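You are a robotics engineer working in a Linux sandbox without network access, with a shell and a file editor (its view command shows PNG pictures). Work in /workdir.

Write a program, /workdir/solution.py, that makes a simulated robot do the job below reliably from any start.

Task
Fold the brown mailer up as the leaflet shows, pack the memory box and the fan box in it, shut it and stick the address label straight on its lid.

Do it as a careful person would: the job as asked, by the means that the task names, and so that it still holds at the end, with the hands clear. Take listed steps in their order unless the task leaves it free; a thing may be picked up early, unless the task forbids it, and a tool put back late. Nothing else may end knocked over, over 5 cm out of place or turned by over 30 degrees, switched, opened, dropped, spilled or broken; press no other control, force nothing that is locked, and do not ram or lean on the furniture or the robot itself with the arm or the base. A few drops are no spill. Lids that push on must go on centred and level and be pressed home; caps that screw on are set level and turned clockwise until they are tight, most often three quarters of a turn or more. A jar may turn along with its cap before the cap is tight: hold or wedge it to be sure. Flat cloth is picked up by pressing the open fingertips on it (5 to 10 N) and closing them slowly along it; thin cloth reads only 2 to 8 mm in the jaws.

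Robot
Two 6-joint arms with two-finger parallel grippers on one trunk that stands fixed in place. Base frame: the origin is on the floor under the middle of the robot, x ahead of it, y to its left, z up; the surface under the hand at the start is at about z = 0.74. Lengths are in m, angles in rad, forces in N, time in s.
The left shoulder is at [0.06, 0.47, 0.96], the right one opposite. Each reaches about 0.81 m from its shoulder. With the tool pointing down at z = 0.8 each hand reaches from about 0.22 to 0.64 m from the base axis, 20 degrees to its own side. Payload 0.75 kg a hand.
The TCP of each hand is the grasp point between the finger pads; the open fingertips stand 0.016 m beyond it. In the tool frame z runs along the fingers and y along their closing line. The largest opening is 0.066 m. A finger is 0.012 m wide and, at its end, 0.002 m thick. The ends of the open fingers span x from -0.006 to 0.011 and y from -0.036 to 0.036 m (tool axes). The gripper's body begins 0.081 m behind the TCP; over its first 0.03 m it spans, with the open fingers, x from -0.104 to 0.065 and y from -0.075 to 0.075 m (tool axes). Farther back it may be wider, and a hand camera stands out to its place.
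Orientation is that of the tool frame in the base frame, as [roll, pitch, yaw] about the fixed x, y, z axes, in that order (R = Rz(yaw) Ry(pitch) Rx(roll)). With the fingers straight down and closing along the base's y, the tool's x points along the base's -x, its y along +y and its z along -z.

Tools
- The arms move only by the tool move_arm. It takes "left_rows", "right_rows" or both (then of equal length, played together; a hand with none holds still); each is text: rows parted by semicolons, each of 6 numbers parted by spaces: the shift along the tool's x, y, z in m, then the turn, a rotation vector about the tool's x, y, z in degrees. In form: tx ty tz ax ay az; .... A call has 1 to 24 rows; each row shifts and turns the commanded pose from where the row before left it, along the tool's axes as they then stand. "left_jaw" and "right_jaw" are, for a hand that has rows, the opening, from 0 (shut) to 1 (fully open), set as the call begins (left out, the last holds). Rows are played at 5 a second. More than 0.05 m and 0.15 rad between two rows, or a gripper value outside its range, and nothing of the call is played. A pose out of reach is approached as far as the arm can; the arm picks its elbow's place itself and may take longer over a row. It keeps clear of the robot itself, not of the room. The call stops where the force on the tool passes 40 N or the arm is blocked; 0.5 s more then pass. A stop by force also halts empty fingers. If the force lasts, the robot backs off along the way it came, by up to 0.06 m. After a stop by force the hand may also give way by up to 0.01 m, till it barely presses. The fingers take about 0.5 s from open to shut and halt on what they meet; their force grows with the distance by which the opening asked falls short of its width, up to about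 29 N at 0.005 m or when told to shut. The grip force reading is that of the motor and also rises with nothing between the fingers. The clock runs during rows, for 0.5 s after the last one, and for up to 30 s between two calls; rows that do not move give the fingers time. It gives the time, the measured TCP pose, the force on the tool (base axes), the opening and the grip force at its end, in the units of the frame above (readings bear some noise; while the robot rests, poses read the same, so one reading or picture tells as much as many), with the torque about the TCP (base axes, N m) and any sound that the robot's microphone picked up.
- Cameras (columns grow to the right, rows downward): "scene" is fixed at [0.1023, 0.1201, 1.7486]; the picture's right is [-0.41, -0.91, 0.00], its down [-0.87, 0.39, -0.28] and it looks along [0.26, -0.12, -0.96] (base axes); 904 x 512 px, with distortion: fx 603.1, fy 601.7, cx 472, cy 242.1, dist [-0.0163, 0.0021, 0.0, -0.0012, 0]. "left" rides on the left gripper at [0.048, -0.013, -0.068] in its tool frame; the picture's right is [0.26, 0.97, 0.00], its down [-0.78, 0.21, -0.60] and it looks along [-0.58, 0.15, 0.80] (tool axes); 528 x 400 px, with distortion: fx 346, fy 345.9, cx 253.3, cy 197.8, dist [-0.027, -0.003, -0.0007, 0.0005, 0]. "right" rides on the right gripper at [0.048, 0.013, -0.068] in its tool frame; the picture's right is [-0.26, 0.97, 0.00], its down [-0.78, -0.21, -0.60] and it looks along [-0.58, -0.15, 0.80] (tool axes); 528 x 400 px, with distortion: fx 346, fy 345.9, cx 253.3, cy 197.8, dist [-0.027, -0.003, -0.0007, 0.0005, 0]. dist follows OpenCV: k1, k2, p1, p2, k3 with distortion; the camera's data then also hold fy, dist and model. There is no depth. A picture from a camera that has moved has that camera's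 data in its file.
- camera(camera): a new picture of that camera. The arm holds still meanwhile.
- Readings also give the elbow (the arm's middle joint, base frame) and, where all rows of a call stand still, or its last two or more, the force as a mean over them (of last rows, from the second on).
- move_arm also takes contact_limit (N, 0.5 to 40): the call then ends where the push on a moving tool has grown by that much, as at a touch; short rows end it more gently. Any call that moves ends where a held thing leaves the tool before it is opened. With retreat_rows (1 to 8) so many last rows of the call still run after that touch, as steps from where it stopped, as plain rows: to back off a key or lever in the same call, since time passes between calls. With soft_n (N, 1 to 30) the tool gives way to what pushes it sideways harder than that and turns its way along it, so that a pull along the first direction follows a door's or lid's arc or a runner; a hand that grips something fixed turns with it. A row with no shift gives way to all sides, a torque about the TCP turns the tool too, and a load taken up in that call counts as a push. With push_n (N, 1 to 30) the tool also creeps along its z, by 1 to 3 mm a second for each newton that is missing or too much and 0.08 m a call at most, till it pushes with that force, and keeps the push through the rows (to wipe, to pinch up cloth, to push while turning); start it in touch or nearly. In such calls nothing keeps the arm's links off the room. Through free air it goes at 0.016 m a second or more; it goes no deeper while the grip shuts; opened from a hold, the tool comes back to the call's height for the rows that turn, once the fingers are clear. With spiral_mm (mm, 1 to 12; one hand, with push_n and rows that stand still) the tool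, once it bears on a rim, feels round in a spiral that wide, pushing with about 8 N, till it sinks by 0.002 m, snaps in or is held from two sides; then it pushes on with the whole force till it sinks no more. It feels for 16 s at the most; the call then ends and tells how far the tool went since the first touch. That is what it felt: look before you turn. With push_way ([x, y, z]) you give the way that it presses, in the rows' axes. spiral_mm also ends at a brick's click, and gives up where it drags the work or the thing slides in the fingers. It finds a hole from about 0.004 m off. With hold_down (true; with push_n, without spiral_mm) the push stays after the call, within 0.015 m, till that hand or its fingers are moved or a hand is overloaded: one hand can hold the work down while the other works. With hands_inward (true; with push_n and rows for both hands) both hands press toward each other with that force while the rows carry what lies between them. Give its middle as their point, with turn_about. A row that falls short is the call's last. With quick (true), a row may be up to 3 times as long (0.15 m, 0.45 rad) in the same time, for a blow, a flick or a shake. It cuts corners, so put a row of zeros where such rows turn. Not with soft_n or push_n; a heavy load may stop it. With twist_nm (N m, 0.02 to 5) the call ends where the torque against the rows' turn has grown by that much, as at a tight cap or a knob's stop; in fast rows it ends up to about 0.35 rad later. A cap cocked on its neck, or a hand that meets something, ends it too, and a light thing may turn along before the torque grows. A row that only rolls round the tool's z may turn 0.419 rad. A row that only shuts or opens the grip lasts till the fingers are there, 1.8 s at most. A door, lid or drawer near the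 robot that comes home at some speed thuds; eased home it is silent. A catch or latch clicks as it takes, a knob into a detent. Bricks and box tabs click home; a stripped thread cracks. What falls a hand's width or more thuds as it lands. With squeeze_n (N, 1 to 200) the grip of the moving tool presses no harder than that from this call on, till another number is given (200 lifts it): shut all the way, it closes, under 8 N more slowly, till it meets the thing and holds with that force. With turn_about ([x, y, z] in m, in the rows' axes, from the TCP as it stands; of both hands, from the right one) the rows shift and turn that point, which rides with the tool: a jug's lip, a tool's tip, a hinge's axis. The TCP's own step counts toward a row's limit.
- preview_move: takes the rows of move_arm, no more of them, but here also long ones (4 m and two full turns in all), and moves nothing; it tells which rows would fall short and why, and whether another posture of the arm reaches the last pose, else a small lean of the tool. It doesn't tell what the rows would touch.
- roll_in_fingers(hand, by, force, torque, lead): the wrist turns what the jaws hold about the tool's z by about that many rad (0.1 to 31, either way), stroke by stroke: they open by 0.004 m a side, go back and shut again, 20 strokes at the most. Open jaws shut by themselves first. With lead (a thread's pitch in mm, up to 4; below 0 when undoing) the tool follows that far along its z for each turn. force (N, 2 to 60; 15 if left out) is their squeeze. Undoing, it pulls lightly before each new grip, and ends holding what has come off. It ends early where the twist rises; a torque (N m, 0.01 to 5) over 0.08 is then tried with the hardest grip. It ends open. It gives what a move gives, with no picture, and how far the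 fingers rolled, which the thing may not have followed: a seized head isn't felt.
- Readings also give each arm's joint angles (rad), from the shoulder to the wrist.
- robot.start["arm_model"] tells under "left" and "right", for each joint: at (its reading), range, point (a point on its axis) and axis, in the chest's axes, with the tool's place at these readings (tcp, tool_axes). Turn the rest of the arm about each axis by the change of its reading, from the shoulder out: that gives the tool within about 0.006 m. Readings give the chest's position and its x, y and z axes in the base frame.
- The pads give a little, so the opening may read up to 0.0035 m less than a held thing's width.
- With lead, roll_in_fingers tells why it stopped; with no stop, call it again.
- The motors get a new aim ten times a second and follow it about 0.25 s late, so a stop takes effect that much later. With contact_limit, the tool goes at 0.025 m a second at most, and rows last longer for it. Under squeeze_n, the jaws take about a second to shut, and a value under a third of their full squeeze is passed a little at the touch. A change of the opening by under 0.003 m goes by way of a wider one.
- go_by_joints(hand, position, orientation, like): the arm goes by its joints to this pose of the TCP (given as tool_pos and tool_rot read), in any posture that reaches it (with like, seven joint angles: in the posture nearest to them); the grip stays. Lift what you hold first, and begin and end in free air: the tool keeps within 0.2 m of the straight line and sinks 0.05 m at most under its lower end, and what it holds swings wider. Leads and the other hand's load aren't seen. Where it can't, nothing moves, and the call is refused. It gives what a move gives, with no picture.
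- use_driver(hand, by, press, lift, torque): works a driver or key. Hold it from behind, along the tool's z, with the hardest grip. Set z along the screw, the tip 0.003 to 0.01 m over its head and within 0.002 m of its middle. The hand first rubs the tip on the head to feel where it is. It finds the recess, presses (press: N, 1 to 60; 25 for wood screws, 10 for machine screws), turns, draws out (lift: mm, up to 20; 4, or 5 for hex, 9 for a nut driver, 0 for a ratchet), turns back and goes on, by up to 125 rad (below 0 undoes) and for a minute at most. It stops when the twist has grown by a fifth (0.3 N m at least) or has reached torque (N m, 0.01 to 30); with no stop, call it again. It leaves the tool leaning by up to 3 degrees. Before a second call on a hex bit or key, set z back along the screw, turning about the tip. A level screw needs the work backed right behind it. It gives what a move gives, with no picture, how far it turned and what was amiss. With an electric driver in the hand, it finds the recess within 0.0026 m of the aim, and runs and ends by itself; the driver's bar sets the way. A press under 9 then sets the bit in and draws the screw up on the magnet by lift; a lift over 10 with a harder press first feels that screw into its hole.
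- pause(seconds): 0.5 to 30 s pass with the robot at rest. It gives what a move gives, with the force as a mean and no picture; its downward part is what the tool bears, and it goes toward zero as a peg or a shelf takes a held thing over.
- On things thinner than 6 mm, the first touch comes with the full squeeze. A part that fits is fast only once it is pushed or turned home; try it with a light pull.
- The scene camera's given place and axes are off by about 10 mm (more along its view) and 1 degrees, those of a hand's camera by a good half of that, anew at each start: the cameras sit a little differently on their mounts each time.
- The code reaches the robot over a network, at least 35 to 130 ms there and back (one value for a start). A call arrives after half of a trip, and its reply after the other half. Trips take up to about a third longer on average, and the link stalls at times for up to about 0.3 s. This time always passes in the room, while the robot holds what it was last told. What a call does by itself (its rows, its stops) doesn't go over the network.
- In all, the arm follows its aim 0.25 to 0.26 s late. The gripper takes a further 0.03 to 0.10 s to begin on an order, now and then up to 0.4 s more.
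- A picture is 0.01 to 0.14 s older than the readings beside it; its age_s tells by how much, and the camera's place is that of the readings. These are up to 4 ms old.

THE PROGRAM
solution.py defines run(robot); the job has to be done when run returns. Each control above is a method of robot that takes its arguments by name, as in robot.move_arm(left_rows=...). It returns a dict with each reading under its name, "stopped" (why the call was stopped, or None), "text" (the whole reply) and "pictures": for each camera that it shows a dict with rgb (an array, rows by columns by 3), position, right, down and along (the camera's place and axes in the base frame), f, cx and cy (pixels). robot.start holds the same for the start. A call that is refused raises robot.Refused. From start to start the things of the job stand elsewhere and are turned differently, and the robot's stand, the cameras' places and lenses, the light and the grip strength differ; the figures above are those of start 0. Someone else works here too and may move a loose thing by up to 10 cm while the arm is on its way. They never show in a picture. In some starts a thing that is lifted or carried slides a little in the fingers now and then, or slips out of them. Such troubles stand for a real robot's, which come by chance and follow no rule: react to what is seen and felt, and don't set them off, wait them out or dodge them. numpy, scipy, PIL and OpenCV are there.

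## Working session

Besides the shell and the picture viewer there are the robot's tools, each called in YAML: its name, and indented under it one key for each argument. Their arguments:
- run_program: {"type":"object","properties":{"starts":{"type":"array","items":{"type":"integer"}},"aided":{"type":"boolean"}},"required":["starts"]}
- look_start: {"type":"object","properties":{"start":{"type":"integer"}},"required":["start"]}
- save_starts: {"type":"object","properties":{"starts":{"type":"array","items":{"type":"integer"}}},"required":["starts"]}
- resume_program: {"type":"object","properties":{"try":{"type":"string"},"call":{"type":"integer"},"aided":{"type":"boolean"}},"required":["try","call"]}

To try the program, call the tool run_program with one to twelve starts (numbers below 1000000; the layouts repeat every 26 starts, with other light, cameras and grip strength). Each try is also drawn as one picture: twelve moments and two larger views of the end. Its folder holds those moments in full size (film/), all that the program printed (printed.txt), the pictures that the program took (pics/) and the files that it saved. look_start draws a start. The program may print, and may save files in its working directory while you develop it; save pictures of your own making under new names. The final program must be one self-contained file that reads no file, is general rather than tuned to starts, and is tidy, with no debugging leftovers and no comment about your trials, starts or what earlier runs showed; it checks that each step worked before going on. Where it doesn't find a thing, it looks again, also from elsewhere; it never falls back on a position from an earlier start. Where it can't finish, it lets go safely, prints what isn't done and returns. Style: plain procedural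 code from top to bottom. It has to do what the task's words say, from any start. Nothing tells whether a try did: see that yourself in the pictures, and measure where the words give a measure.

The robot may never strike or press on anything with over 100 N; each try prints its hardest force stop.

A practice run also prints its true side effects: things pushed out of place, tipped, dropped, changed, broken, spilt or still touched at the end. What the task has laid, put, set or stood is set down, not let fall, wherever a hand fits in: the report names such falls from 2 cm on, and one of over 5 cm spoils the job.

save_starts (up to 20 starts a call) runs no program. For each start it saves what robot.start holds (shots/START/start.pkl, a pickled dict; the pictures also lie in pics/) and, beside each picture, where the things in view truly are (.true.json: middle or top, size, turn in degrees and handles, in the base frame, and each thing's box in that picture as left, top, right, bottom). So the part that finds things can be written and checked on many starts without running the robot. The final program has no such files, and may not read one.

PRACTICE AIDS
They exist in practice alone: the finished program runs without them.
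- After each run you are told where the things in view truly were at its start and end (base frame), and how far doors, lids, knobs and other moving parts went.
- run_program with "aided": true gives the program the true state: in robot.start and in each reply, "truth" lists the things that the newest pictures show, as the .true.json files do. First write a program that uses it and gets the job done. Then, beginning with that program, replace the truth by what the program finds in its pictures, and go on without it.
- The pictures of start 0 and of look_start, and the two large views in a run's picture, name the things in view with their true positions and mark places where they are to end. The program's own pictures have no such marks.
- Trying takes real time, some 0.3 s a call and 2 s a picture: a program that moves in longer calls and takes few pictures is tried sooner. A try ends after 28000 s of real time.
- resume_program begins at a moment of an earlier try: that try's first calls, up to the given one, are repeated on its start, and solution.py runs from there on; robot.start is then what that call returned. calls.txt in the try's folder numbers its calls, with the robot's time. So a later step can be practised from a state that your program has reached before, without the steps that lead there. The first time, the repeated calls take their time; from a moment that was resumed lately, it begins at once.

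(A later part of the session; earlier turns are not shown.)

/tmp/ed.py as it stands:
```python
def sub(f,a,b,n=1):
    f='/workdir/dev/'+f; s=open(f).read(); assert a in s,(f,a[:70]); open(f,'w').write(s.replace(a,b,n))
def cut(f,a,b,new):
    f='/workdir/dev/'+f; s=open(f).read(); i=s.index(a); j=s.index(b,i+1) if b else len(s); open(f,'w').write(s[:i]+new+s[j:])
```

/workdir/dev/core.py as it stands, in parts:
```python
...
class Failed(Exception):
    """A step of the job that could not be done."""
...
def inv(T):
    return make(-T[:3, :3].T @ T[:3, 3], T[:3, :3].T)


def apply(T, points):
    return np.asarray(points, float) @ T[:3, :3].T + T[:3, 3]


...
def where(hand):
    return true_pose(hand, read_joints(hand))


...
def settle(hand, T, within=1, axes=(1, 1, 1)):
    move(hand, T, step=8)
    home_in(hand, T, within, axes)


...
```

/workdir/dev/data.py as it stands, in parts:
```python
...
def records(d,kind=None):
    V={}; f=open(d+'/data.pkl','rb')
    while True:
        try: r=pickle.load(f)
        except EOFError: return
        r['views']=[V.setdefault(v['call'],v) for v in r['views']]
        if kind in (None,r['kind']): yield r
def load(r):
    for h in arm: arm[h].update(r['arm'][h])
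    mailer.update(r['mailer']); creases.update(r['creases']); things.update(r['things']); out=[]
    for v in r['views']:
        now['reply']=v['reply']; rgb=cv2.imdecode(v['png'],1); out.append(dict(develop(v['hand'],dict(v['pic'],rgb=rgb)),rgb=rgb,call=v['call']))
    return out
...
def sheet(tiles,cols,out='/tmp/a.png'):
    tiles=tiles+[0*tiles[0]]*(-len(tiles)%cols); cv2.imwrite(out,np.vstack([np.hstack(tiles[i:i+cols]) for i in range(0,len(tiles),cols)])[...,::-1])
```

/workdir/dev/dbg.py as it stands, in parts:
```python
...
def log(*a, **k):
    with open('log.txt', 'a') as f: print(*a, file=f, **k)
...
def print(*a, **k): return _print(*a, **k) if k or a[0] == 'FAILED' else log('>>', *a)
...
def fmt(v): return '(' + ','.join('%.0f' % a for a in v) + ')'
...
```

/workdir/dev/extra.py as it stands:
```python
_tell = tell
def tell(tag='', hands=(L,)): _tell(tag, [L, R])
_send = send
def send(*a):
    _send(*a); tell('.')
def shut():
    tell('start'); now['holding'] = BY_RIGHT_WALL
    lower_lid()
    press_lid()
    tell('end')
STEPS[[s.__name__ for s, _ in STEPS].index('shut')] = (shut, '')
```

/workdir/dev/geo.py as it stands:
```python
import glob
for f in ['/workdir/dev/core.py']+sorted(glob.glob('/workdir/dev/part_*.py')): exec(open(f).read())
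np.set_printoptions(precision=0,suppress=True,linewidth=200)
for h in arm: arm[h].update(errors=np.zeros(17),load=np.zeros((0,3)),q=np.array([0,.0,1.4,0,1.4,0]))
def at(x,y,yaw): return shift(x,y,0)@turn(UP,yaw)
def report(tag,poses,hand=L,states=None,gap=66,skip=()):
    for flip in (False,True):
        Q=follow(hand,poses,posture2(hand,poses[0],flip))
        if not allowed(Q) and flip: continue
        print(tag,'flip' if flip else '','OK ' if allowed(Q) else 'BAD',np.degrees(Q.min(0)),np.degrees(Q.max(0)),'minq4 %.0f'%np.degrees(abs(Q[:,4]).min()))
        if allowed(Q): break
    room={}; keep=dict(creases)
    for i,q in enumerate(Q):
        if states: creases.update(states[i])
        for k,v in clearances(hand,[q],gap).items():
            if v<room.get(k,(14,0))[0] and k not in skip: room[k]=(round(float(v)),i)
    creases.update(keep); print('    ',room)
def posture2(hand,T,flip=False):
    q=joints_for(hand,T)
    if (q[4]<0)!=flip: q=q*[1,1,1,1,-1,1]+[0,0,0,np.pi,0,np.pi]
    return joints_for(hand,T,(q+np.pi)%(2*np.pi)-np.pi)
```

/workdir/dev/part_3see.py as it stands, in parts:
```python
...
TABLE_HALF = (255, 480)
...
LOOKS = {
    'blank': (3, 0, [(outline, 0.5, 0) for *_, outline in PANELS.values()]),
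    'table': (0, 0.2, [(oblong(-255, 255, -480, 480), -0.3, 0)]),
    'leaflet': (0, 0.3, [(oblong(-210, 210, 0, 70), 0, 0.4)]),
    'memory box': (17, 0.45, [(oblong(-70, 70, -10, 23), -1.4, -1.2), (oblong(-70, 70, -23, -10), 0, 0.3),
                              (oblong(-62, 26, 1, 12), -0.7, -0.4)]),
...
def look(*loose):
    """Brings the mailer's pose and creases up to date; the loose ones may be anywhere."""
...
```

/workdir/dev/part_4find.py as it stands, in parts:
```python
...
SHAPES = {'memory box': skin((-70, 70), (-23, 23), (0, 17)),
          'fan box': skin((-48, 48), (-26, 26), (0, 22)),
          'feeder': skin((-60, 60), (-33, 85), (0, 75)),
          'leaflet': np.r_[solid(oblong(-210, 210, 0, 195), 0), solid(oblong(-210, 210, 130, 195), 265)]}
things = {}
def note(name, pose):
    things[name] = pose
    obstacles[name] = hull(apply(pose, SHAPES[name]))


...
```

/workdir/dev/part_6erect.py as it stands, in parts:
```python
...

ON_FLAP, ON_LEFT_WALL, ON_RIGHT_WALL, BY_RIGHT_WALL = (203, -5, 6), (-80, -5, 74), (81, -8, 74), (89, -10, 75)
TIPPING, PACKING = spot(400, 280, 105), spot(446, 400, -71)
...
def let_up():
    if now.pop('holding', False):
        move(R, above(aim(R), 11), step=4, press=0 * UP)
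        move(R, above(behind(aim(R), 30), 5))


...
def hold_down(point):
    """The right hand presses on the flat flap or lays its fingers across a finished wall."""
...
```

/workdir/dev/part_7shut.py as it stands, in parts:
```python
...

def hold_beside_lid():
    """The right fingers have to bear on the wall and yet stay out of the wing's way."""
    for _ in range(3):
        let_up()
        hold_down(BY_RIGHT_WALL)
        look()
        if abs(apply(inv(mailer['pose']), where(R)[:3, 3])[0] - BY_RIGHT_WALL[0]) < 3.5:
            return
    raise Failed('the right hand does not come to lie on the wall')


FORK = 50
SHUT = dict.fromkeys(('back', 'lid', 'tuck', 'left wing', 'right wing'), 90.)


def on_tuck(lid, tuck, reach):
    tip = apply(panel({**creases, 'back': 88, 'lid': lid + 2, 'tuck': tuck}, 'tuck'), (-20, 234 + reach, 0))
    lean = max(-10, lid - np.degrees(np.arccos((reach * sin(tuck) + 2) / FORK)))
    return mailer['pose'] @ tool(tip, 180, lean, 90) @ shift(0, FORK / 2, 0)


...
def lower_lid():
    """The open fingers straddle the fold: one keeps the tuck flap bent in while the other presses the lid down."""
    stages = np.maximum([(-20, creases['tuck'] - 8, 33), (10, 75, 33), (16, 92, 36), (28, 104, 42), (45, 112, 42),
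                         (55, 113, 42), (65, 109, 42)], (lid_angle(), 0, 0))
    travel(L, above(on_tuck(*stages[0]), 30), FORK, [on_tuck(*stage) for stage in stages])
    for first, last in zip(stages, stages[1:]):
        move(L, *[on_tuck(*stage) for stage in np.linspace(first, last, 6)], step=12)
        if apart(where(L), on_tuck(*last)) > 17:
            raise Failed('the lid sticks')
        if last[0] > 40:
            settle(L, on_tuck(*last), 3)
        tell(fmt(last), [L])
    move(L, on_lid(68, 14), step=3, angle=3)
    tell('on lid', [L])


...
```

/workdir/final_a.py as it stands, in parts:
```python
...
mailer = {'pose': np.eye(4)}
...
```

```bash
cd /workdir; rm dev/extra.py; grep -H "BAD" runs/085_*/log.txt | grep -v start231 | cut -c14-200; grep -B6 -A6 "Trying again" runs/085_start197/log.txt runs/085_start210/log.txt | cut -c14-170; grep -h "#[0-9]* back " runs/085_start{197,202,210,218}/log.txt | cut -c1-120
```

```text
t168/log.txt:#375 look 0.84 0.4s moved (-0.2,-0.6,0.2) err (-1.1,-0.8,-0.2)t0 rfe=70/88 BAD
t197/log.txt:#744 look 0.91 0.4s moved (0.0,0.0,-0.2) err (-0.4,0.1,-0.2)t0 l=80/94 t=90/85 rw=90/95 BAD
t202/log.txt:#232 look 0.69 1.1s moved (0.6,-3.6,0.9) err (-0.9,-0.2,-0.2)t0 b=85/84 li=29 rbe=-14/-1 BAD
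t202/log.txt:#238 look 0.77 6.8s moved (0.7,-3.7,0.9) err (-0.9,-0.2,-0.2)t0 f=86/86 b=85/84 li=28 rbe=-14/-1 BAD
t202/log.txt:#251 look 0.77 0.8s moved (-0.8,-1.5,-0.1) err (-1.7,-1.8,-0.3)t0 b=77/77 lbe=85/85 rbe=-14/-1 BAD
t202/log.txt:#286 look 0.91 0.8s moved (1.9,-0.0,-0.1) err (-0.4,-1.0,0.3)t0 f=81/80 lfe=88/82 rbe=-14/-1 BAD
t202/log.txt:#310 look 0.85 0.8s moved (0.7,-0.2,0.4) err (0.7,0.2,-0.3)t0 b=84/83 lo=49 li=30/28 rbe=-14/-1 BAD
t202/log.txt:#325 look 0.84 0.8s moved (-0.3,-0.4,-0.2) err (-0.5,-0.7,-0.5)t0 lo=51 li=20/20 rbe=-14/-1 BAD
t202/log.txt:#352 look 0.77 1.3s moved (0.4,-1.1,0.3) err (0.3,-0.4,-0.2)t0 lo=90 li=90 rbe=-14/-1 BAD
t202/log.txt:#369 look 0.75 0.9s moved (1.1,-2.0,-0.0) err (-0.1,-0.7,-0.3)t0 rbe=-14/-1 BAD
t202/log.txt:#709 look 0.89 0.7s moved (-0.2,-0.0,0.4) err (-0.2,-0.6,0.4)t0 l=80/94 t=88/85 rw=90/94 BAD
t210/log.txt:#357 look 0.73 6.5s moved (-0.7,3.3,0.2) err (-0.7,5.1,0.1)t0 b=90/86 l=-3/0 lo=90 li=90 BAD
t210/log.txt:#794 look 0.78 4.9s moved (0.4,1.6,-0.6) err (0.8,0.3,-0.2)t0 l=126/91 t=90/88 rw=90/95 BAD
t210/log.txt:#915 look 0.56 0.8s moved (-1.5,-2.4,0.0) err (0.8,-2.0,-0.4)t0 l=86/91 lw=90/95 rw=90/94 BAD
t210/log.txt:#921 look 0.57 5.3s moved (-1.7,-1.8,0.0) err (0.6,-1.5,-0.4)t0 l=83/91 lw=90/95 rw=90/94 BAD
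t210/log.txt:#927 look 0.77 6.5s moved (-1.8,-0.7,0.1) err (0.6,-0.3,-0.4)t0 l=140/91 lw=90/95 rw=90/94 BAD
t213/log.txt:#725 look 0.88 0.7s moved (-0.4,-0.4,0.2) err (-0.4,0.2,0.2)t0 l=82/94 t=90/85 rw=90/94 BAD
t219/log.txt:#670 look 0.91 0.4s moved (-0.3,0.6,-0.0) err (0.2,0.3,-0.5)t0 l=80/93 t=88/86 rw=90/95 BAD
t197/log.txt-  #531 seen memory box 0.36 off(2.0,-0.0,0.0) err (-1.4,0.0,0.3) z97 t9
t197/log.txt-  #537 set memory box l(1,-2,19)e(-1,2,-1)F(-2,-2,2)w44.3
t197/log.txt-#546 look 0.78 0.7s moved (-0.4,-4.5,0.8) err (-0.0,-0.3,0.1)t0 
t197/log.txt-  #550 seen memory box 0.70 (442.8,396.4,-70.5) err (-1.0,0.3,0.2) z11 t0
t197/log.txt-#567 look 0.83 0.7s moved (-0.9,-8.4,-0.2) err (-1.1,-0.1,-0.1)t0 
t197/log.txt-  #570 seen memory box 0.66 (432.1,395.2,-70.2) err (-1.2,-0.4,-0.4) z11 t0
t197/log.txt:>> Trying again: no hand reaches the fan box
t197/log.txt-#579 look 0.86 0.3s moved (0.1,-0.1,0.1) err (-1.0,-0.2,-0.0)t0 
t197/log.txt-  #582 seen fan box 0.29 (198.7,567.3,-89.5) err (64.6,-702.3,86.2) z11 t0
t197/log.txt-  #593 seen fan box 0.74 (314.1,-129.7,-176.5) err (1.1,1.3,-0.8) z11 t0
t197/log.txt-  #596 seen fan box 0.69 (315.1,-128.6,-176.0) err (0.1,0.4,-0.3) z11 t0
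t197/log.txt-  #599 seen fan box 0.79 off(2.0,-0.0,-0.0) err (2.1,0.3,-0.3) z11 t0
t197/log.txt-  #603 took fan box r(456,-283,5)e(-1,1,-1)F(-0,1,6)w50.5

t210/log.txt-  #599 set fan box r(337,-187,11)e(-3,1,3)F(-0,-1,2)w50.7
t210/log.txt-  #605 seen fan box 0.93 (372.0,33.0,89.5) err (-0.9,0.2,0.5) z11 t0
t210/log.txt-  #608 seen fan box 0.78 off(2.0,0.0,2.0) err (1.1,0.3,2.5) z11 t0
t210/log.txt-  #617 took fan box l(321,-183,8)e(1,3,1)F(6,1,-1)w50.2
t210/log.txt-  #622 seen fan box 0.26 off(10.0,4.0,2.0) err (7.9,4.4,1.0) z93 t9
t210/log.txt-  #629 set fan box l(325,-180,16)e(9,3,22)F(-5,-2,23)w50.3
t210/log.txt:>> Trying again: the fan box slipped in the fingers
t210/log.txt-#640 look 0.79 0.7s moved (0.2,0.9,-0.0) err (0.3,0.2,0.0)t0 
t210/log.txt-  #643 seen fan box 0.88 (372.0,33.0,90.5) err (0.2,0.3,0.5) z11 t0
t210/log.txt-  #646 seen fan box 0.91 (372.0,32.0,91.0) err (-0.8,0.3,1.0) z11 t0
t210/log.txt-  #649 seen fan box 0.79 off(2.0,0.0,-0.0) err (1.2,0.3,1.0) z11 t0
t210/log.txt-  #655 took fan box l(321,-182,6)e(2,0,0)F(9,2,0)w50.1
t210/log.txt-  #660 seen fan box 0.42 off(8.0,4.0,0.0) err (5.5,5.0,-0.5) z99 t9
  #230 back 0.9 l(-54,7,38)e(-4,-2,2)F(-6,-7,21)w0.2 M(1,5,-2)t0 b=149 lbe=-31 lo=0 lt=1 li=28
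  #231 back -0.6 l(-54,6,37)e(-4,-3,1)F(-5,-7,17)w0.2 M(1,5,-2)t0 f=82 lbe=-37
  #232 back -1.5 l(-54,6,36)e(-4,-3,0)F(-5,-6,16)w0.2 M(1,5,-2)t0 lbe=-41
  #233 back l(-54,6,35)e(-4,-3,-0)F(-5,-6,15)w0.2 r(208,-12,4)e(5,-1,-5)F(-5,2,22)w66.1 M(1,5,-2)t0
  #218 back 6.5 l(-51,15,39)e(-1,6,4)F(-0,5,6)w0.0 b=140 lbe=-8 lo=0 lt=1 li=28 rbe=-8
  #220 back 3.3 l(-51,12,38)e(-1,3,2)F(1,7,7)w0.0 lbe=-12 rbe=-12
  #221 back 2.6 l(-51,11,37)e(-1,2,2)F(1,6,6)w0.0 M(1,-2,0)t0
  #222 back l(-51,10,37)e(-1,2,1)F(0,5,7)w0.0 r(208,-6,2)e(8,-3,-7)F(-4,4,20)w66.0 M(1,-2,0)t0
  #215 back 1.5 l(-54,6,39)e(-4,-3,3)F(-6,-4,18)w0.0 M(0,5,-1)t0 b=149 lbe=-28 lo=0 lt=1 li=28 rbe=-28
  #216 back 0.9 l(-54,6,39)e(-4,-3,3)F(-5,-5,16)w0.0 M(0,5,-1)t0
  #217 back 0.3 l(-53,6,38)e(-3,-3,2)F(-5,-6,16)w0.0 M(1,5,-1)t0 lbe=-34 rbe=-34
  #218 back l(-53,6,38)e(-3,-3,2)F(-5,-5,15)w0.0 r(208,-2,4)e(7,-1,-6)F(-4,2,21)w65.7 M(1,5,-1)t0
  #244 back 6.3 l(-50,14,40)e(-0,5,4)F(-1,2,8)w0.0 b=141 lbe=-11 lo=0 lt=1 li=28 rbe=-11
  #246 back 3.7 l(-50,12,38)e(-0,3,3)F(-1,4,8)w0.0 lbe=-16 rbe=-16
  #247 back 3.2 l(-50,11,38)e(-0,2,2)F(0,4,7)w0.0
  #248 back l(-50,11,38)e(-0,2,2)F(-1,3,6)w0.0 r(209,-3,5)e(4,-3,-3)F(-7,4,22)w65.9
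```

```bash
cd /workdir; awk '/MARK find_mailer/{p=1} /MARK make_room/{exit} p' runs/085_start197/log.txt | cut -c1-150; sed -n '/^LOOKS/,$p' dev/part_4find.py | grep -v "^$" | sed -n '1,400p' | awk '/^def search/{p=1} /^LOOKS/{print; getline; print; getline; print} p'; cat dev/part_5boxes.py | grep -v "^$"
```

```text
MARK find_mailer 75 clock 127 cpu 6 pics 21
  #84 seen memory box 0.38 (353.4,27.6,137.5) err (-5.8,1.9,0.2) z8 t0
  #84 seen fan box 0.39 (669.4,-137.8,-29.0) err (-352.5,35.8,146.7) z11 t0
  #84 seen feeder 0.78 (347.1,-277.3,-93.0) err (0.2,-0.7,0.7) z75 t0
  #84 seen leaflet 0.46 (476.6,-124.0,-97.5) err (-0.9,-0.4,-0.8) z133 t0
  #94 seen memory box 0.64 (350.4,32.3,137.0) err (-0.4,0.5,-0.3) z8 t0
  #94 seen fan box 0.50 (197.0,560.5,-89.0) err (66.8,-695.6,86.7) z11 t0
MARK find_things 95 clock 157 cpu 9 pics 27
  #99 seen memory box 0.71 (349.8,31.5,137.5) err (-0.4,1.5,0.2) z8 t0
  #102 seen memory box 0.62 off(0.0,0.0,0.0) err (-0.4,1.5,0.2) z8 t0
  #110 took memory box r(344,-42,8)e(-0,-2,-1)F(-7,6,1)w44.6
  #117 set memory box r(358,-80,8)e(1,-0,-0)F(7,-8,4)w44.6
# ---------------------------------------------------------------- carrying the boxes
def easy(hand, T, name):
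    return posture(hand, T)[4] > 0 and ease(hand, [behind(T, 45), T], 66, [name, 'other arm']) > 2
# Where a box is hard to get at, the jaws may stand a little turned or leaning; they bring it into line as they shut.
SLANTS = [np.eye(4), turn(UP, 10), turn(UP, -10),
          *[shift(0, 0, 3) @ turn((1, 0, 0), lean, (0, 0, 10)) for lean in (7, -7)], turn(UP, 20), turn(UP, -20)]
HOLDS = [tool((along, 0, 6), roll, tilt)
         for along in (0, 18, -18) for tilt in (0, 15, -15, 32, -32, 48, -48) for roll in (0, 180)]
MIDDLE = spot(310, 30, 0)
def grasps(hand, name, pose, holds=HOLDS, slants=SLANTS):
    """The ways in which a hand can take a box across its width: the box's slant, and the hand in the box's frame."""
    return ((slant, hold) for slant in slants for hold in holds if easy(hand, pose @ slant @ hold, name))
def packing_hold(name, pose):
    """A hold that fits into the tray and keeps the left arm well off the upright lid, if there is one."""
    return next((hold for _, hold in grasps(L, name, pose, HOLDS[:6], SLANTS[:1])
                 if min(map(clearances(L, [posture(L, pose @ hold)]).get, ('lid', 'tuck'))) > 28), None)
def confirm(hand, name, pose, within, likeness):
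    """Checks in the hand's own picture that a box is where it is thought to be."""
    views, turns = [picture(hand)], np.arange(-6, 7, 2)
    score, seen = match(views, name, pose, (30, 4), turns, 2)
    seen_thing(name, score, seen, views, pose)
    return score > max(likeness, 0.7 * match(views, name, pose, 30, turns, 2)[0]) and apart(pose, seen) < within
def in_hand(hand, name):
    return abs(width(hand) - np.ptp(SHAPES[name][:, 1])) < 5
def take_box(hand, name, slant, hold):
    T = things[name] @ slant @ hold
    travel(hand, behind(T, 45), 66)
    if not confirm(hand, name, things[name], 15, 0.13):
        raise Failed('the %s is not where it was' % name)
    settle(hand, behind(T, 27), 1.5)
    move(hand, behind(aim(hand), -27), step=7)
    if apply(inv(T), where(hand)[:3, 3])[2] < -7:
        raise Failed('the fingers do not get round the ' + name)
    settle(hand, T, 2)
    grip(hand, 0)
    tell('took ' + name, [hand])
    if not in_hand(hand, name):
        raise Failed('the %s is not in the hand' % name)
    move(hand, above(T, 22), step=8)
    arm[hand]['load'] = apply(inv(hold), SHAPES[name])
def set_down(hand, name, hold, place):
    arm[hand]['load'] = np.zeros((0, 3))
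    note(name, above(level(place), place[2, 3]))
    settle(hand, above(place @ hold, 6))
    move(hand, above(aim(hand), -6), step=3)
    tell('set ' + name, [hand])
    grip(hand, width(hand) + 8)
    move(hand, behind(aim(hand), 45), step=12)
def bring_box(hand, name, slant, hold, pose, exactly=False):
    """Takes a box through the air to a pose. If it does not get there it is laid back, to be taken afresh."""
    lying = things[name]
    take_box(hand, name, slant, hold)
    with suppress(Failed):
        travel(hand, pose @ hold)
        if in_hand(hand, name) and (not exactly or confirm(hand, name, where(hand) @ inv(hold), 10, 0.05)):
            return
    if in_hand(hand, name):
        travel(hand, above(lying @ slant @ hold, 30))
        set_down(hand, name, hold, lying @ slant)
        note(name, lying)
    raise Failed('the %s slipped in the fingers' % name)
def free_places(name):
    """Places on the table where a box keeps off all else, beginning with those that both hands reach best."""
    taken = [planes for key, planes in obstacles.items() if key != name]
    taken += [planes @ inv(placed(key)) for key, planes in BODIES.items()]
    grid = [(x, y) for x in range(250, 580, 15) for y in range(-330, 160, 15)]
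    for x, y in sorted(grid, key=lambda p: apart(shift(*p, 0), MIDDLE)):
        for yaw in (90, 60, 120, 30, 150, 0):
            points = apply(spot(x, y, yaw), SHAPES[name])
            on_table = np.all(np.abs(apply(inv(things['table']), points))[:, :2] < TABLE_HALF)
            if on_table and all(outside(points, planes).min() > 22 for planes in taken):
                yield spot(x, y, yaw)
def shift_box(hand, name, suits):
    """Lays a box at the first free place that suits and that the hand can bring it to; tells whether there is one."""
    if any(grasps(hand, name, things[name])) and not locate(hand, name):
        return True
    ways = list(grasps(hand, name, things[name]))
    ways = [way for i, way in enumerate(ways) if not any(way[1] is hold for _, hold in ways[:i])]
    for place in filter(suits, islice(free_places(name), 600 if ways else 0)):
        for (slant, hold), end in product(ways, (place, place @ turn(UP, 180))):
            if easy(hand, end @ hold, name):
                bring_box(hand, name, slant, hold, above(end, 22))
                set_down(hand, name, hold, end)
                return True
    return False
```

```bash
cd /workdir; awk '/LOOKS/{p=1} p' dev/part_4find.py | grep -v "^$" | sed -n '1,220p'; cat dev/data.py | head -40
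```

```text
            if score > LOOKS[name][1]:
                note(name, pose)
                names.remove(name)
        if not names:
            return
    raise Failed('not found: ' + ', '.join(names))
def locate(hand, name):
    """Looks straight down on a thing; tells whether it still lies where it was thought to."""
    park(OTHER[hand])
    before = things[name]
    view = view_of(hand, apply(before, 1.3 * SHAPES[name]), (230, 280), 8)
    score, pose = search([view], name, before, 40, 30)
    seen_thing(name, score, pose, [view])
    if score > LOOKS[name][1]:
        note(name, pose)
        return apart(before, pose) < 25
    survey(name)
    return False
def find_mailer():
    views = calibrate()
    score, things['table'] = match(views, 'table', spot(500, 160, 0), 140, np.arange(-6, 7), 5)
    log('table %.2f' % score, xyw(things['table']))
    if score < LOOKS['table'][1]:
        raise Failed('the edges of the table are not seen')
    obstacles['beyond'] = hull(apply(things['table'], solid(oblong(-62, 300, 545, 800), 0, 125)))
    obstacles['wall'] = hull(apply(things['table'], solid(oblong(255, 600, -900, 900), -100, 900)))
    inside = silhouette(views[0], inv(views[0]['over']), FLAT) * views[0]['seen'] > 0
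    mailer['brown'] = np.median(views[0]['brown'][inside])
    mailer['frame'] = shrunk(views[3])
def find_things():
    survey(*SHAPES)
exec(open('/workdir/dev/geo.py').read())
import pickle,sys,time
np.set_printoptions(precision=1)
def log(*a,**k): pass
def keep(*a,**k): pass
def xyw(T): return '(%.1f,%.1f,%.1f)' % (*T[:2, 3], heading(T[:, 0]))
def short(n): return ''.join(w[0] for w in n.split())
def records(d,kind=None):
    V={}; f=open(d+'/data.pkl','rb')
    while True:
        try: r=pickle.load(f)
        except EOFError: return
        r['views']=[V.setdefault(v['call'],v) for v in r['views']]
        if kind in (None,r['kind']): yield r
def load(r):
    for h in arm: arm[h].update(r['arm'][h])
    mailer.update(r['mailer']); creases.update(r['creases']); things.update(r['things']); out=[]
    for v in r['views']:
        now['reply']=v['reply']; rgb=cv2.imdecode(v['png'],1); out.append(dict(develop(v['hand'],dict(v['pic'],rgb=rgb)),rgb=rgb,call=v['call']))
    return out
def true_thing(r,n):
    t=r['T'][n]; return r['G']@spot(t['centre'][0]*1000,t['centre'][1]*1000,t['yaw'])
def sheet(tiles,cols,out='/tmp/a.png'):
    tiles=tiles+[0*tiles[0]]*(-len(tiles)%cols); cv2.imwrite(out,np.vstack([np.hstack(tiles[i:i+cols]) for i in range(0,len(tiles),cols)])[...,::-1])
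```

```bash
cd /workdir; awk '/^def note/{p=1} /^def locate/{exit} p' dev/part_4find.py | grep -v "^$"; grep -n "^LOOKS" -B42 -A52 dev/part_3see.py | cut -d- -f2- | grep -v "^$"; python3 - <<'E'
import sys; sys.path.insert(0,'dev')
from data import *
r=[r for r in records('runs/085_start197','thing') if r['calls']==94][-1]
V=load(r); sheet([v['rgb'] for v in V],3)
E
```

```text
def note(name, pose):
    things[name] = pose
    obstacles[name] = hull(apply(pose, SHAPES[name]))
def find_leaflet(views):
    """The leaflet's foot gives its distance and turn; its leaning sheet, how far it reaches to the sides."""
    _, foot = match(views, 'leaflet', things['table'] @ spot(40, -240, -90), (18, 75), np.arange(-15, 15.1, 1.5), 3)
    score, sheet = match(views, 'leaflet', foot @ turn((1, 0, 0), 62), (54, 15), [0], 3)
    return score, foot @ shift((inv(foot) @ sheet)[0, 3], 0, 0)
def survey(*names):
    """Looks over the table until all these things are found."""
    names = list(names)
    for hand, places in ((R, [(470, 60), (450, -90), (420, -240)]), (L, [(440, 100), (430, 260), (400, 450)]),
                         (R, [(330, 0), (540, -60), (330, -220), (500, -340)])):
        park(OTHER[hand])
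        places = places + (things['table'][:2, 3] - (500, 130)) / 2
        views = [view_of(hand, area(x, y, 170), (380, 450), 15) for x, y in places]
        middle = spot(430, places[1][1], 0)
        for name in names[:]:
            score, pose = find_leaflet(views) if name == 'leaflet' else search(views, name, middle, 360)
            seen_thing(name, score, pose, views)
            if score > LOOKS[name][1]:
                note(name, pose)
                names.remove(name)
        if not names:
            return
    raise Failed('not found: ' + ', '.join(names))
# ---------------------------------------------------------------- seeing
def project(view, T, points):
    p = apply(T, points)
    return p[:, :2] / np.maximum(p[:, 2:], 8) @ view['lens'][:2, :2] + view['lens'][:2, 2]
def fill(image, pixels, value):
    cv2.fillConvexPoly(image, cv2.convexHull(np.int32(np.rint(16 * pixels))), value, shift=4)
def camera(view, errors=None):
    return true_pose(view['hand'], view['q'], errors) @ mount(view['hand'], errors)
def develop(hand, picture):
    """A picture as warmth (red over blue) and whiteness, both as logarithms, and where no arm hides it."""
    lens = np.array([[picture['f'], 0, picture['cx']], [0, picture['fy'], picture['cy']], [0, 0, 1]])
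    rgb = cv2.undistort(np.float32(picture['rgb']), lens, np.array(picture['dist'], float))
    red, _, blue = cv2.split(np.log(cv2.GaussianBlur(rgb, (0, 0), 0.7) + 2))
    view = {'hand': hand, 'lens': lens, 'colour': np.dstack([red - blue, np.minimum(red, blue)]),
            'q': backward(hand, stated_pose(picture) @ inv(arm[hand]['mount']), read_joints(hand))}
    view['brown'] = view['colour'] @ np.float32([1, 0.15])
    seen = np.ones(red.shape, np.uint8)
    for sign in (1, -1):
        fill(seen, project(view, inv(mount(hand)), (FINGER + (0, width(hand) / 2, 0)) * (1, sign, 1)), 0)
    other = apply(inv(camera(view)), arm_points(OTHER[hand], read_joints(OTHER[hand]), width(OTHER[hand])))
    for pixel, depth in zip(project(view, np.eye(4), other), other[:, 2]):
        if depth > 30:
            cv2.circle(seen, (int(pixel[0]), int(pixel[1])), int(12 * lens[0, 0] / depth), 0, -1)
    margin = 21 if 'brown' in mailer else 41
    view['seen'] = np.float32(cv2.erode(seen, np.ones((margin, margin), np.uint8)))
    return view
TABLE_HALF = (255, 480)
# How things look from above: the height of their top, the likeness that counts as finding them,
# and patches with their warmth and whiteness over those of the table.
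42:LOOKS = {
    'blank': (3, 0, [(outline, 0.5, 0) for *_, outline in PANELS.values()]),
    'table': (0, 0.2, [(oblong(-255, 255, -480, 480), -0.3, 0)]),
    'leaflet': (0, 0.3, [(oblong(-210, 210, 0, 70), 0, 0.4)]),
    'memory box': (17, 0.45, [(oblong(-70, 70, -10, 23), -1.4, -1.2), (oblong(-70, 70, -23, -10), 0, 0.3),
                              (oblong(-62, 26, 1, 12), -0.7, -0.4)]),
    'fan box': (22, 0.47, [(oblong(-47.5, -35, -26, 26), 1.8, -1.5), (oblong(-35, 47.5, -26, 26), 0.1, 0.6)]),
    'feeder': (75, 0.55, [(oblong(-38, 38, -57, 57), 0, 0.7), (oblong(-26, 26, -46, -24), 0, 0.3)]),
    'label': (0, 0.4, [(oblong(-38, 38, -57, 57), -0.5, 0.7), (oblong(-26, 26, -46, -24), -0.5, 0.3)])}
def contrast(colour, seen):
    def blur(image):
        return cv2.GaussianBlur(image, (0, 0), 2.5)
    seen = np.dstack([seen, seen])
    return np.tanh((colour - blur(colour * seen) / (blur(seen) + 1e-4)) * np.float32([4, 6])) * seen
def match(views, name, near, reach, turns, cell):
    """Slides and turns a thing's look over the views, laid flat around a pose. Gives the likeness and the pose."""
    height, _, patches = LOOKS[name]
    r = int(max(np.hypot(*corner) for outline, *_ in patches for corner in outline) / cell) + 6
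    n = r + np.int32(np.broadcast_to(reach, 2) / cell)
    drawing = np.zeros((10 * r + 5, 10 * r + 5, 2), np.float32)
    for outline, *colour in patches:
        fill(drawing, 5 * (np.array(outline) / cell + r) + 2, colour)
    drawing = cv2.resize(drawing, (2 * r + 1,) * 2, interpolation=cv2.INTER_AREA)
    drawing = contrast(drawing, np.ones_like(drawing[..., 0]))
    flat, count = 0, 0
    for view in views:
        warp = view['lens'] @ (inv(camera(view)) @ near @ shift(*-n * cell, height))[:3, [0, 1, 3]]
        colour, seen = (cv2.warpPerspective(view[key], warp * (cell, cell, 1), 2 * n + 1,
                                            flags=cv2.WARP_INVERSE_MAP + cv2.INTER_LINEAR)
                        for key in ('colour', 'seen'))
        seen = np.float32(seen > 0.99)
        flat, count = flat + contrast(colour, seen), count + seen
    flat /= np.maximum(count, 1)[..., None]
    found = []
    for angle in turns:
        turned = cv2.warpAffine(drawing, cv2.getRotationMatrix2D((r, r), -float(angle), 1), (2 * r + 1,) * 2)
        _, score, _, place = cv2.minMaxLoc(cv2.matchTemplate(flat, turned, cv2.TM_CCORR))
        likeness = score / np.linalg.norm(turned) / np.linalg.norm(drawing)
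        found.append((likeness, *(np.array(place) + r - n) * cell, angle))
    score, *place = max(found)
    return score, near @ spot(*place)
def search(views, name, near, reach, swing=180):
    score, rough = match(views, name, near, reach, np.arange(-swing, swing + 1, 6), 3)
    return score, match(views, name, rough, 9, np.arange(-6, 6.1, 0.5), 1)[1]
```

View /tmp/a.png

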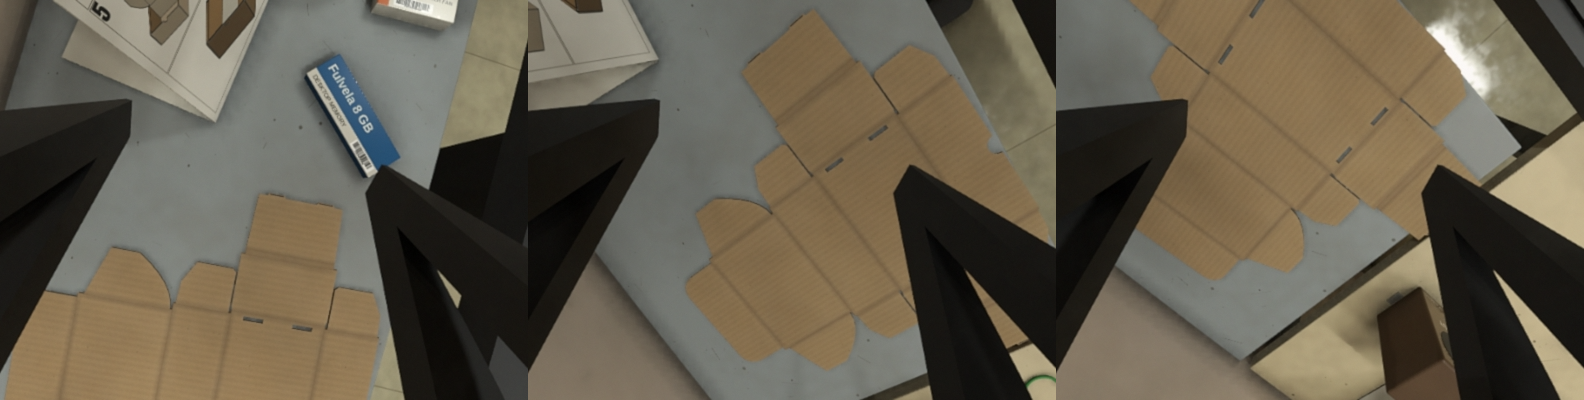

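```bash
cd /workdir; python3 - <<'E'
import glob,re,numpy as np
D={}
for d in sorted(glob.glob('runs/07[1-9]*/log.txt')+glob.glob('runs/085*/log.txt')):
    t=open(d).read()
    if 'MARK find_things' not in t or 'MARK find_mailer' not in t: continue
    first=None
    for m in re.finditer(r'#(\d+) seen (.*?) (\d\.\d+) \((.*?)\) err \((.*?)\)',t.split('MARK find_things')[0]):
        first=first or m[1]
        e=np.hypot(*eval(m[5])[:2]); D.setdefault((m[2],e<20),[]).append((float(m[3]),d[5:8]+'/'+d.split('start')[1][:-8],m[4] if e>=20 else '',int(m[1]!=first)))
for k,v in sorted(D.items()):
    v.sort(reverse=not k[1]); print(k,len(v),v[:7])
E
grep -n "^SHAPES" -A6 dev/part_*.py; sed -n '/^def view_of/,/^$/p' dev/part_3see.py dev/part_4find.py; sed -n '/^def viewpoints/,/^def /p' dev/part_3see.py
```

```text
('fan box', np.False_) 3 [(0.5, '085/197', '197.0,560.5,-89.0', 1), (0.39, '085/197', '669.4,-137.8,-29.0', 0), (0.38, '071/152', '202.9,563.2,-92.5', 1)]
('fan box', np.True_) 63 [(0.39, '071/152', '', 0), (0.41, '074/166', '', 0), (0.52, '085/231', '', 0), (0.62, '071/153', '', 0), (0.62, '078/218', '', 0), (0.62, '085/218', '', 0), (0.64, '076/189', '', 0)]
('feeder', np.True_) 62 [(0.61, '074/177', '', 0), (0.75, '076/183', '', 0), (0.78, '085/197', '', 0), (0.79, '074/178', '', 0), (0.81, '074/181', '', 0), (0.82, '085/213', '', 0), (0.83, '071/133', '', 0)]
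('leaflet', np.False_) 1 [(0.15, '078/221', '546.2,-14.1,-87.0', 0)]
('leaflet', np.True_) 61 [(0.23, '078/221', '', 1), (0.3, '078/221', '', 1), (0.4, '074/166', '', 0), (0.41, '074/180', '', 0), (0.42, '085/221', '', 0), (0.43, '074/156', '', 0), (0.44, '071/138', '', 0)]
('memory box', np.False_) 2 [(0.16, '085/202', '677.8,-75.0,-29.5', 1), (0.14, '078/228', '680.8,-78.0,-29.5', 1)]
('memory box', np.True_) 69 [(0.29, '075/177', '', 0), (0.32, '074/178', '', 0), (0.35, '071/152', '', 0), (0.38, '085/197', '', 0), (0.43, '076/190', '', 0), (0.44, '085/202', '', 0), (0.45, '078/228', '', 0)]
dev/part_4find.py:95:SHAPES = {'memory box': skin((-70, 70), (-23, 23), (0, 17)),
dev/part_4find.py-96-          'fan box': skin((-48, 48), (-26, 26), (0, 22)),
dev/part_4find.py-97-          'feeder': skin((-60, 60), (-33, 85), (0, 75)),
dev/part_4find.py-98-          'leaflet': np.r_[solid(oblong(-210, 210, 0, 195), 0), solid(oblong(-210, 210, 130, 195), 265)]}
dev/part_4find.py-99-things = {}
dev/part_4find.py-100-
dev/part_4find.py-101-
def view_of(hand, points, distances, tilt):
    for lean in (0, 15, 30, 45):
        options = viewpoints(hand, points, np.add(distances, (0, 2 * lean)), tilt + lean, 10)
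        if options:
            return view_from(hand, min(options, key=lambda option: span(option[1], arm[hand]['q']))[0])
    raise Failed('the %s hand finds no place to look from' % hand)

def viewpoints(hand, points, distances, tilt, count):
    """Poses in free air, with their joint angles, from which most of the points can be seen."""
    target, found = (points.min(0) + points.max(0)) / 2, []
    lean, toward = tilt * dice.random(30000) ** 0.6, dice.uniform(0, 360, 30000)
    ways = np.c_[sin(lean) * cos(toward), sin(lean) * sin(toward), cos(lean)]
    eyes = target + ways * dice.uniform(*distances, (30000, 1))
    for eye in eyes[np.linalg.norm(eyes - SHOULDER[hand], axis=1) < 660][:3000]:
        T = gaze(hand, eye, target - eye, dice.uniform(0, 360))
        q = joints_for(hand, T, np.array([0, 0, 1.4, 0, 1.4, 0]))
        if slack(q[None]) > 10 and q[4] > 0.3 and q[2] < 2.55 and abs(q[5]) < 2.7 and T[2, 3] > 120:
            found.append((in_sight(hand, T, points) + 0.2 * dice.random(), T, q))
            if len(found) == 4 * count:
                break
    found.sort(key=lambda entry: -entry[0])
    return list(islice(((T, q) for _, T, q in found if min(clearances(hand, [q]).values()) > 30), count))


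def picture(hand):
```

```bash
cd /workdir/dev; cat > _e.py <<'E'
from ed import *
f='part_7shut.py'
cut(f,'def hold_beside_lid():','FORK = 50','''def hold_beside_lid():
    """The right fingertips must lie far enough on the wall not to slip off, and yet stay out of the wing's way."""
    u = best = 87.5
    for _ in range(4):
        let_up()
        hold_down((u, -10, 75))
        look()
        miss = apply(inv(mailer['pose']), where(R)[:3, 3])[0] - best
        if -2 < miss < 2.5 and where(R)[2, 3] > 65:
            return
        u -= np.clip(0.7 * miss, -2, 2)
    raise Failed('the right hand does not come to lie on the wall')


''')
sub(f,'''            raise Failed('the lid sticks')
        if last[0] > 40:
            settle(L, on_tuck(*last), 3)
        tell(fmt(last), [L])''','''            raise Failed('the lid sticks')
        if last[0] > 40:
            settle(L, on_tuck(*last), 3)
        tell(fmt(last), [L, R])
        if last[0] < 50 and where(R)[2, 3] < 65:
            raise Failed('the right hand has slipped off the wall')''')
sub('part_6erect.py','''ON_FLAP, ON_LEFT_WALL, ON_RIGHT_WALL, BY_RIGHT_WALL = (203, -5, 6), (-80, -5, 74), (81, -8, 74), (89, -10, 75)''','''ON_FLAP, ON_LEFT_WALL, ON_RIGHT_WALL = (203, -5, 6), (-80, -5, 74), (81, -8, 74)''')
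f='part_4find.py'
sub(f,'''def find_leaflet(views):''','''def on_table(points, over=0):
    return np.all(np.abs(apply(inv(things['table']), points))[:, :2] < np.add(TABLE_HALF, over))


def find_leaflet(views):''')
sub(f,'''    for hand, places in ((R, [(470, 60), (450, -90), (420, -240)]), (L, [(440, 100), (430, 260), (400, 450)]),
                         (R, [(330, 0), (540, -60), (330, -220), (500, -340)])):''','''    for hand, places in 2 * ((R, [(470, 60), (450, -90), (420, -240)]), (L, [(440, 100), (430, 260), (400, 450)]),
                             (R, [(330, 0), (540, -60), (330, -220), (500, -340)])):''')
sub(f,'''            if score > LOOKS[name][1]:
                note(name, pose)
                names.remove(name)''','''            if score > LOOKS[name][1] and (name == 'leaflet' or on_table(apply(pose, SHAPES[name]), 20)):
                note(name, pose)
                names.remove(name)''')
sub('part_3see.py',"'leaflet': (0, 0.3,","'leaflet': (0, 0.22,")
f='part_5boxes.py'
sub(f,'''            on_table = np.all(np.abs(apply(inv(things['table']), points))[:, :2] < TABLE_HALF)
            if on_table and all(''','''            if on_table(points) and all(''')
sub(f,"inv(hold), 10, 0.05)","inv(hold), 13, 0.05)")
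E
python3 _e.py; grep -n BY_RIGHT *.py; cd ..; dev/b - && dev/m all F | cut -c1-150 | grep -v "^[0-9]* *[0-9]*/ *[0-9]* {" ; sed -n '/^def look/,/^@context/p' dev/part_3see.py; sed -n '/^def telling_views/,/^def /p' dev/part_3see.py;  sed -n '/^def back_off/,/^def /p' dev/part_2travel.py
```

```text
_e.py:27:sub('part_6erect.py','''ON_FLAP, ON_LEFT_WALL, ON_RIGHT_WALL, BY_RIGHT_WALL = (203, -5, 6), (-80, -5, 74), (81, -8, 74), (89, -10, 75)''','''ON_FLAP, ON_LEFT_WALL, ON_RIGHT_WALL = (203, -5, 6), (-80, -5, 74), (81, -8, 74)''')
08:24:51
def look(*loose):
    """Brings the mailer's pose and creases up to date; the loose ones may be anywhere."""
    views = []
    for enough in (0.72, 0.62, 0.52, 0.42):
        views = views[-2:] + [view_from(L, T) for T in telling_views(loose)]
        agreement, pose, angles = track(views, loose, len(views) > 2)
        if agreement > enough:
            mailer['pose'] = pose
            creases.update({name: angles[name] for name in (*loose, *swaying(), 'back')})
            return
        loose = list(dict.fromkeys([*loose, *swaying()]))
    raise Failed('the mailer is not seen')


@contextmanager
def telling_views(loose):
    """Two poses, well apart, from which changes of the mailer's place and loose creases alter its outline most."""
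    points = np.vstack([apply(placed(name), SLABS[name]) for name in PANELS])
    distance = 150 + 0.45 * np.linalg.norm(np.ptp(points, axis=0))
    options, gains, rays = [], [], []
    for nearest in distance + np.array([-80, 0, 80]):
        if len(options) < 10:
            options += viewpoints(L, points, (nearest, nearest + 100), 45, 30)
    if len(options) < 2:
        raise Failed('there is no place to look at the mailer from')
    variants = [np.zeros(3 + len(PANELS)), *(6 * changes(loose)), *(-56 * changes(loose)[3:])]
    for T, _ in options:
        masks = [silhouette(mailer['frame'], inv(T @ mount(L)) @ M, angles) * mailer['frame']['seen']
                 for M, angles in map(state_of, variants)]
        gains.append(np.array([np.abs(mask - masks[0]).sum() for mask in masks[1:]]))
        rays.append((T @ mount(L))[:3, 2])

    def worth(pair):
        i, j = pair
        way = span(arm[L]['q'], options[i][1]) + span(options[i][1], options[j][1])
        return np.log(gains[i] + gains[j] + 8).sum() + 3 * min(np.linalg.norm(rays[i] - rays[j]), 0.7) - 0.12 * way

    return [options[i][0] for i in max(permutations(range(len(options)), 2), key=worth)]


def look(*loose):
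def back_off(hand):
    """Lets go, and draws the fingers back as far as the arm allows."""
    arm[hand]['load'] = np.zeros((0, 3))
    for _ in range(2):
        with suppress(Failed):
            move(hand, aim(hand), aim(hand), jaw=width(hand) + 18, press=0 * UP, squeeze_n=200)
            if apart(aim(hand), PARKED[hand]) > 30 and aim(hand)[2, 3] < 260:
                ways = [above(behind(aim(hand), back), up) for back, up in ((70, 10), (40, 30), (10, 50))]
                move(hand, max(ways, key=lambda T: min(ease(hand, [T], 66, PANELS), 3)), step=12)
            return
```

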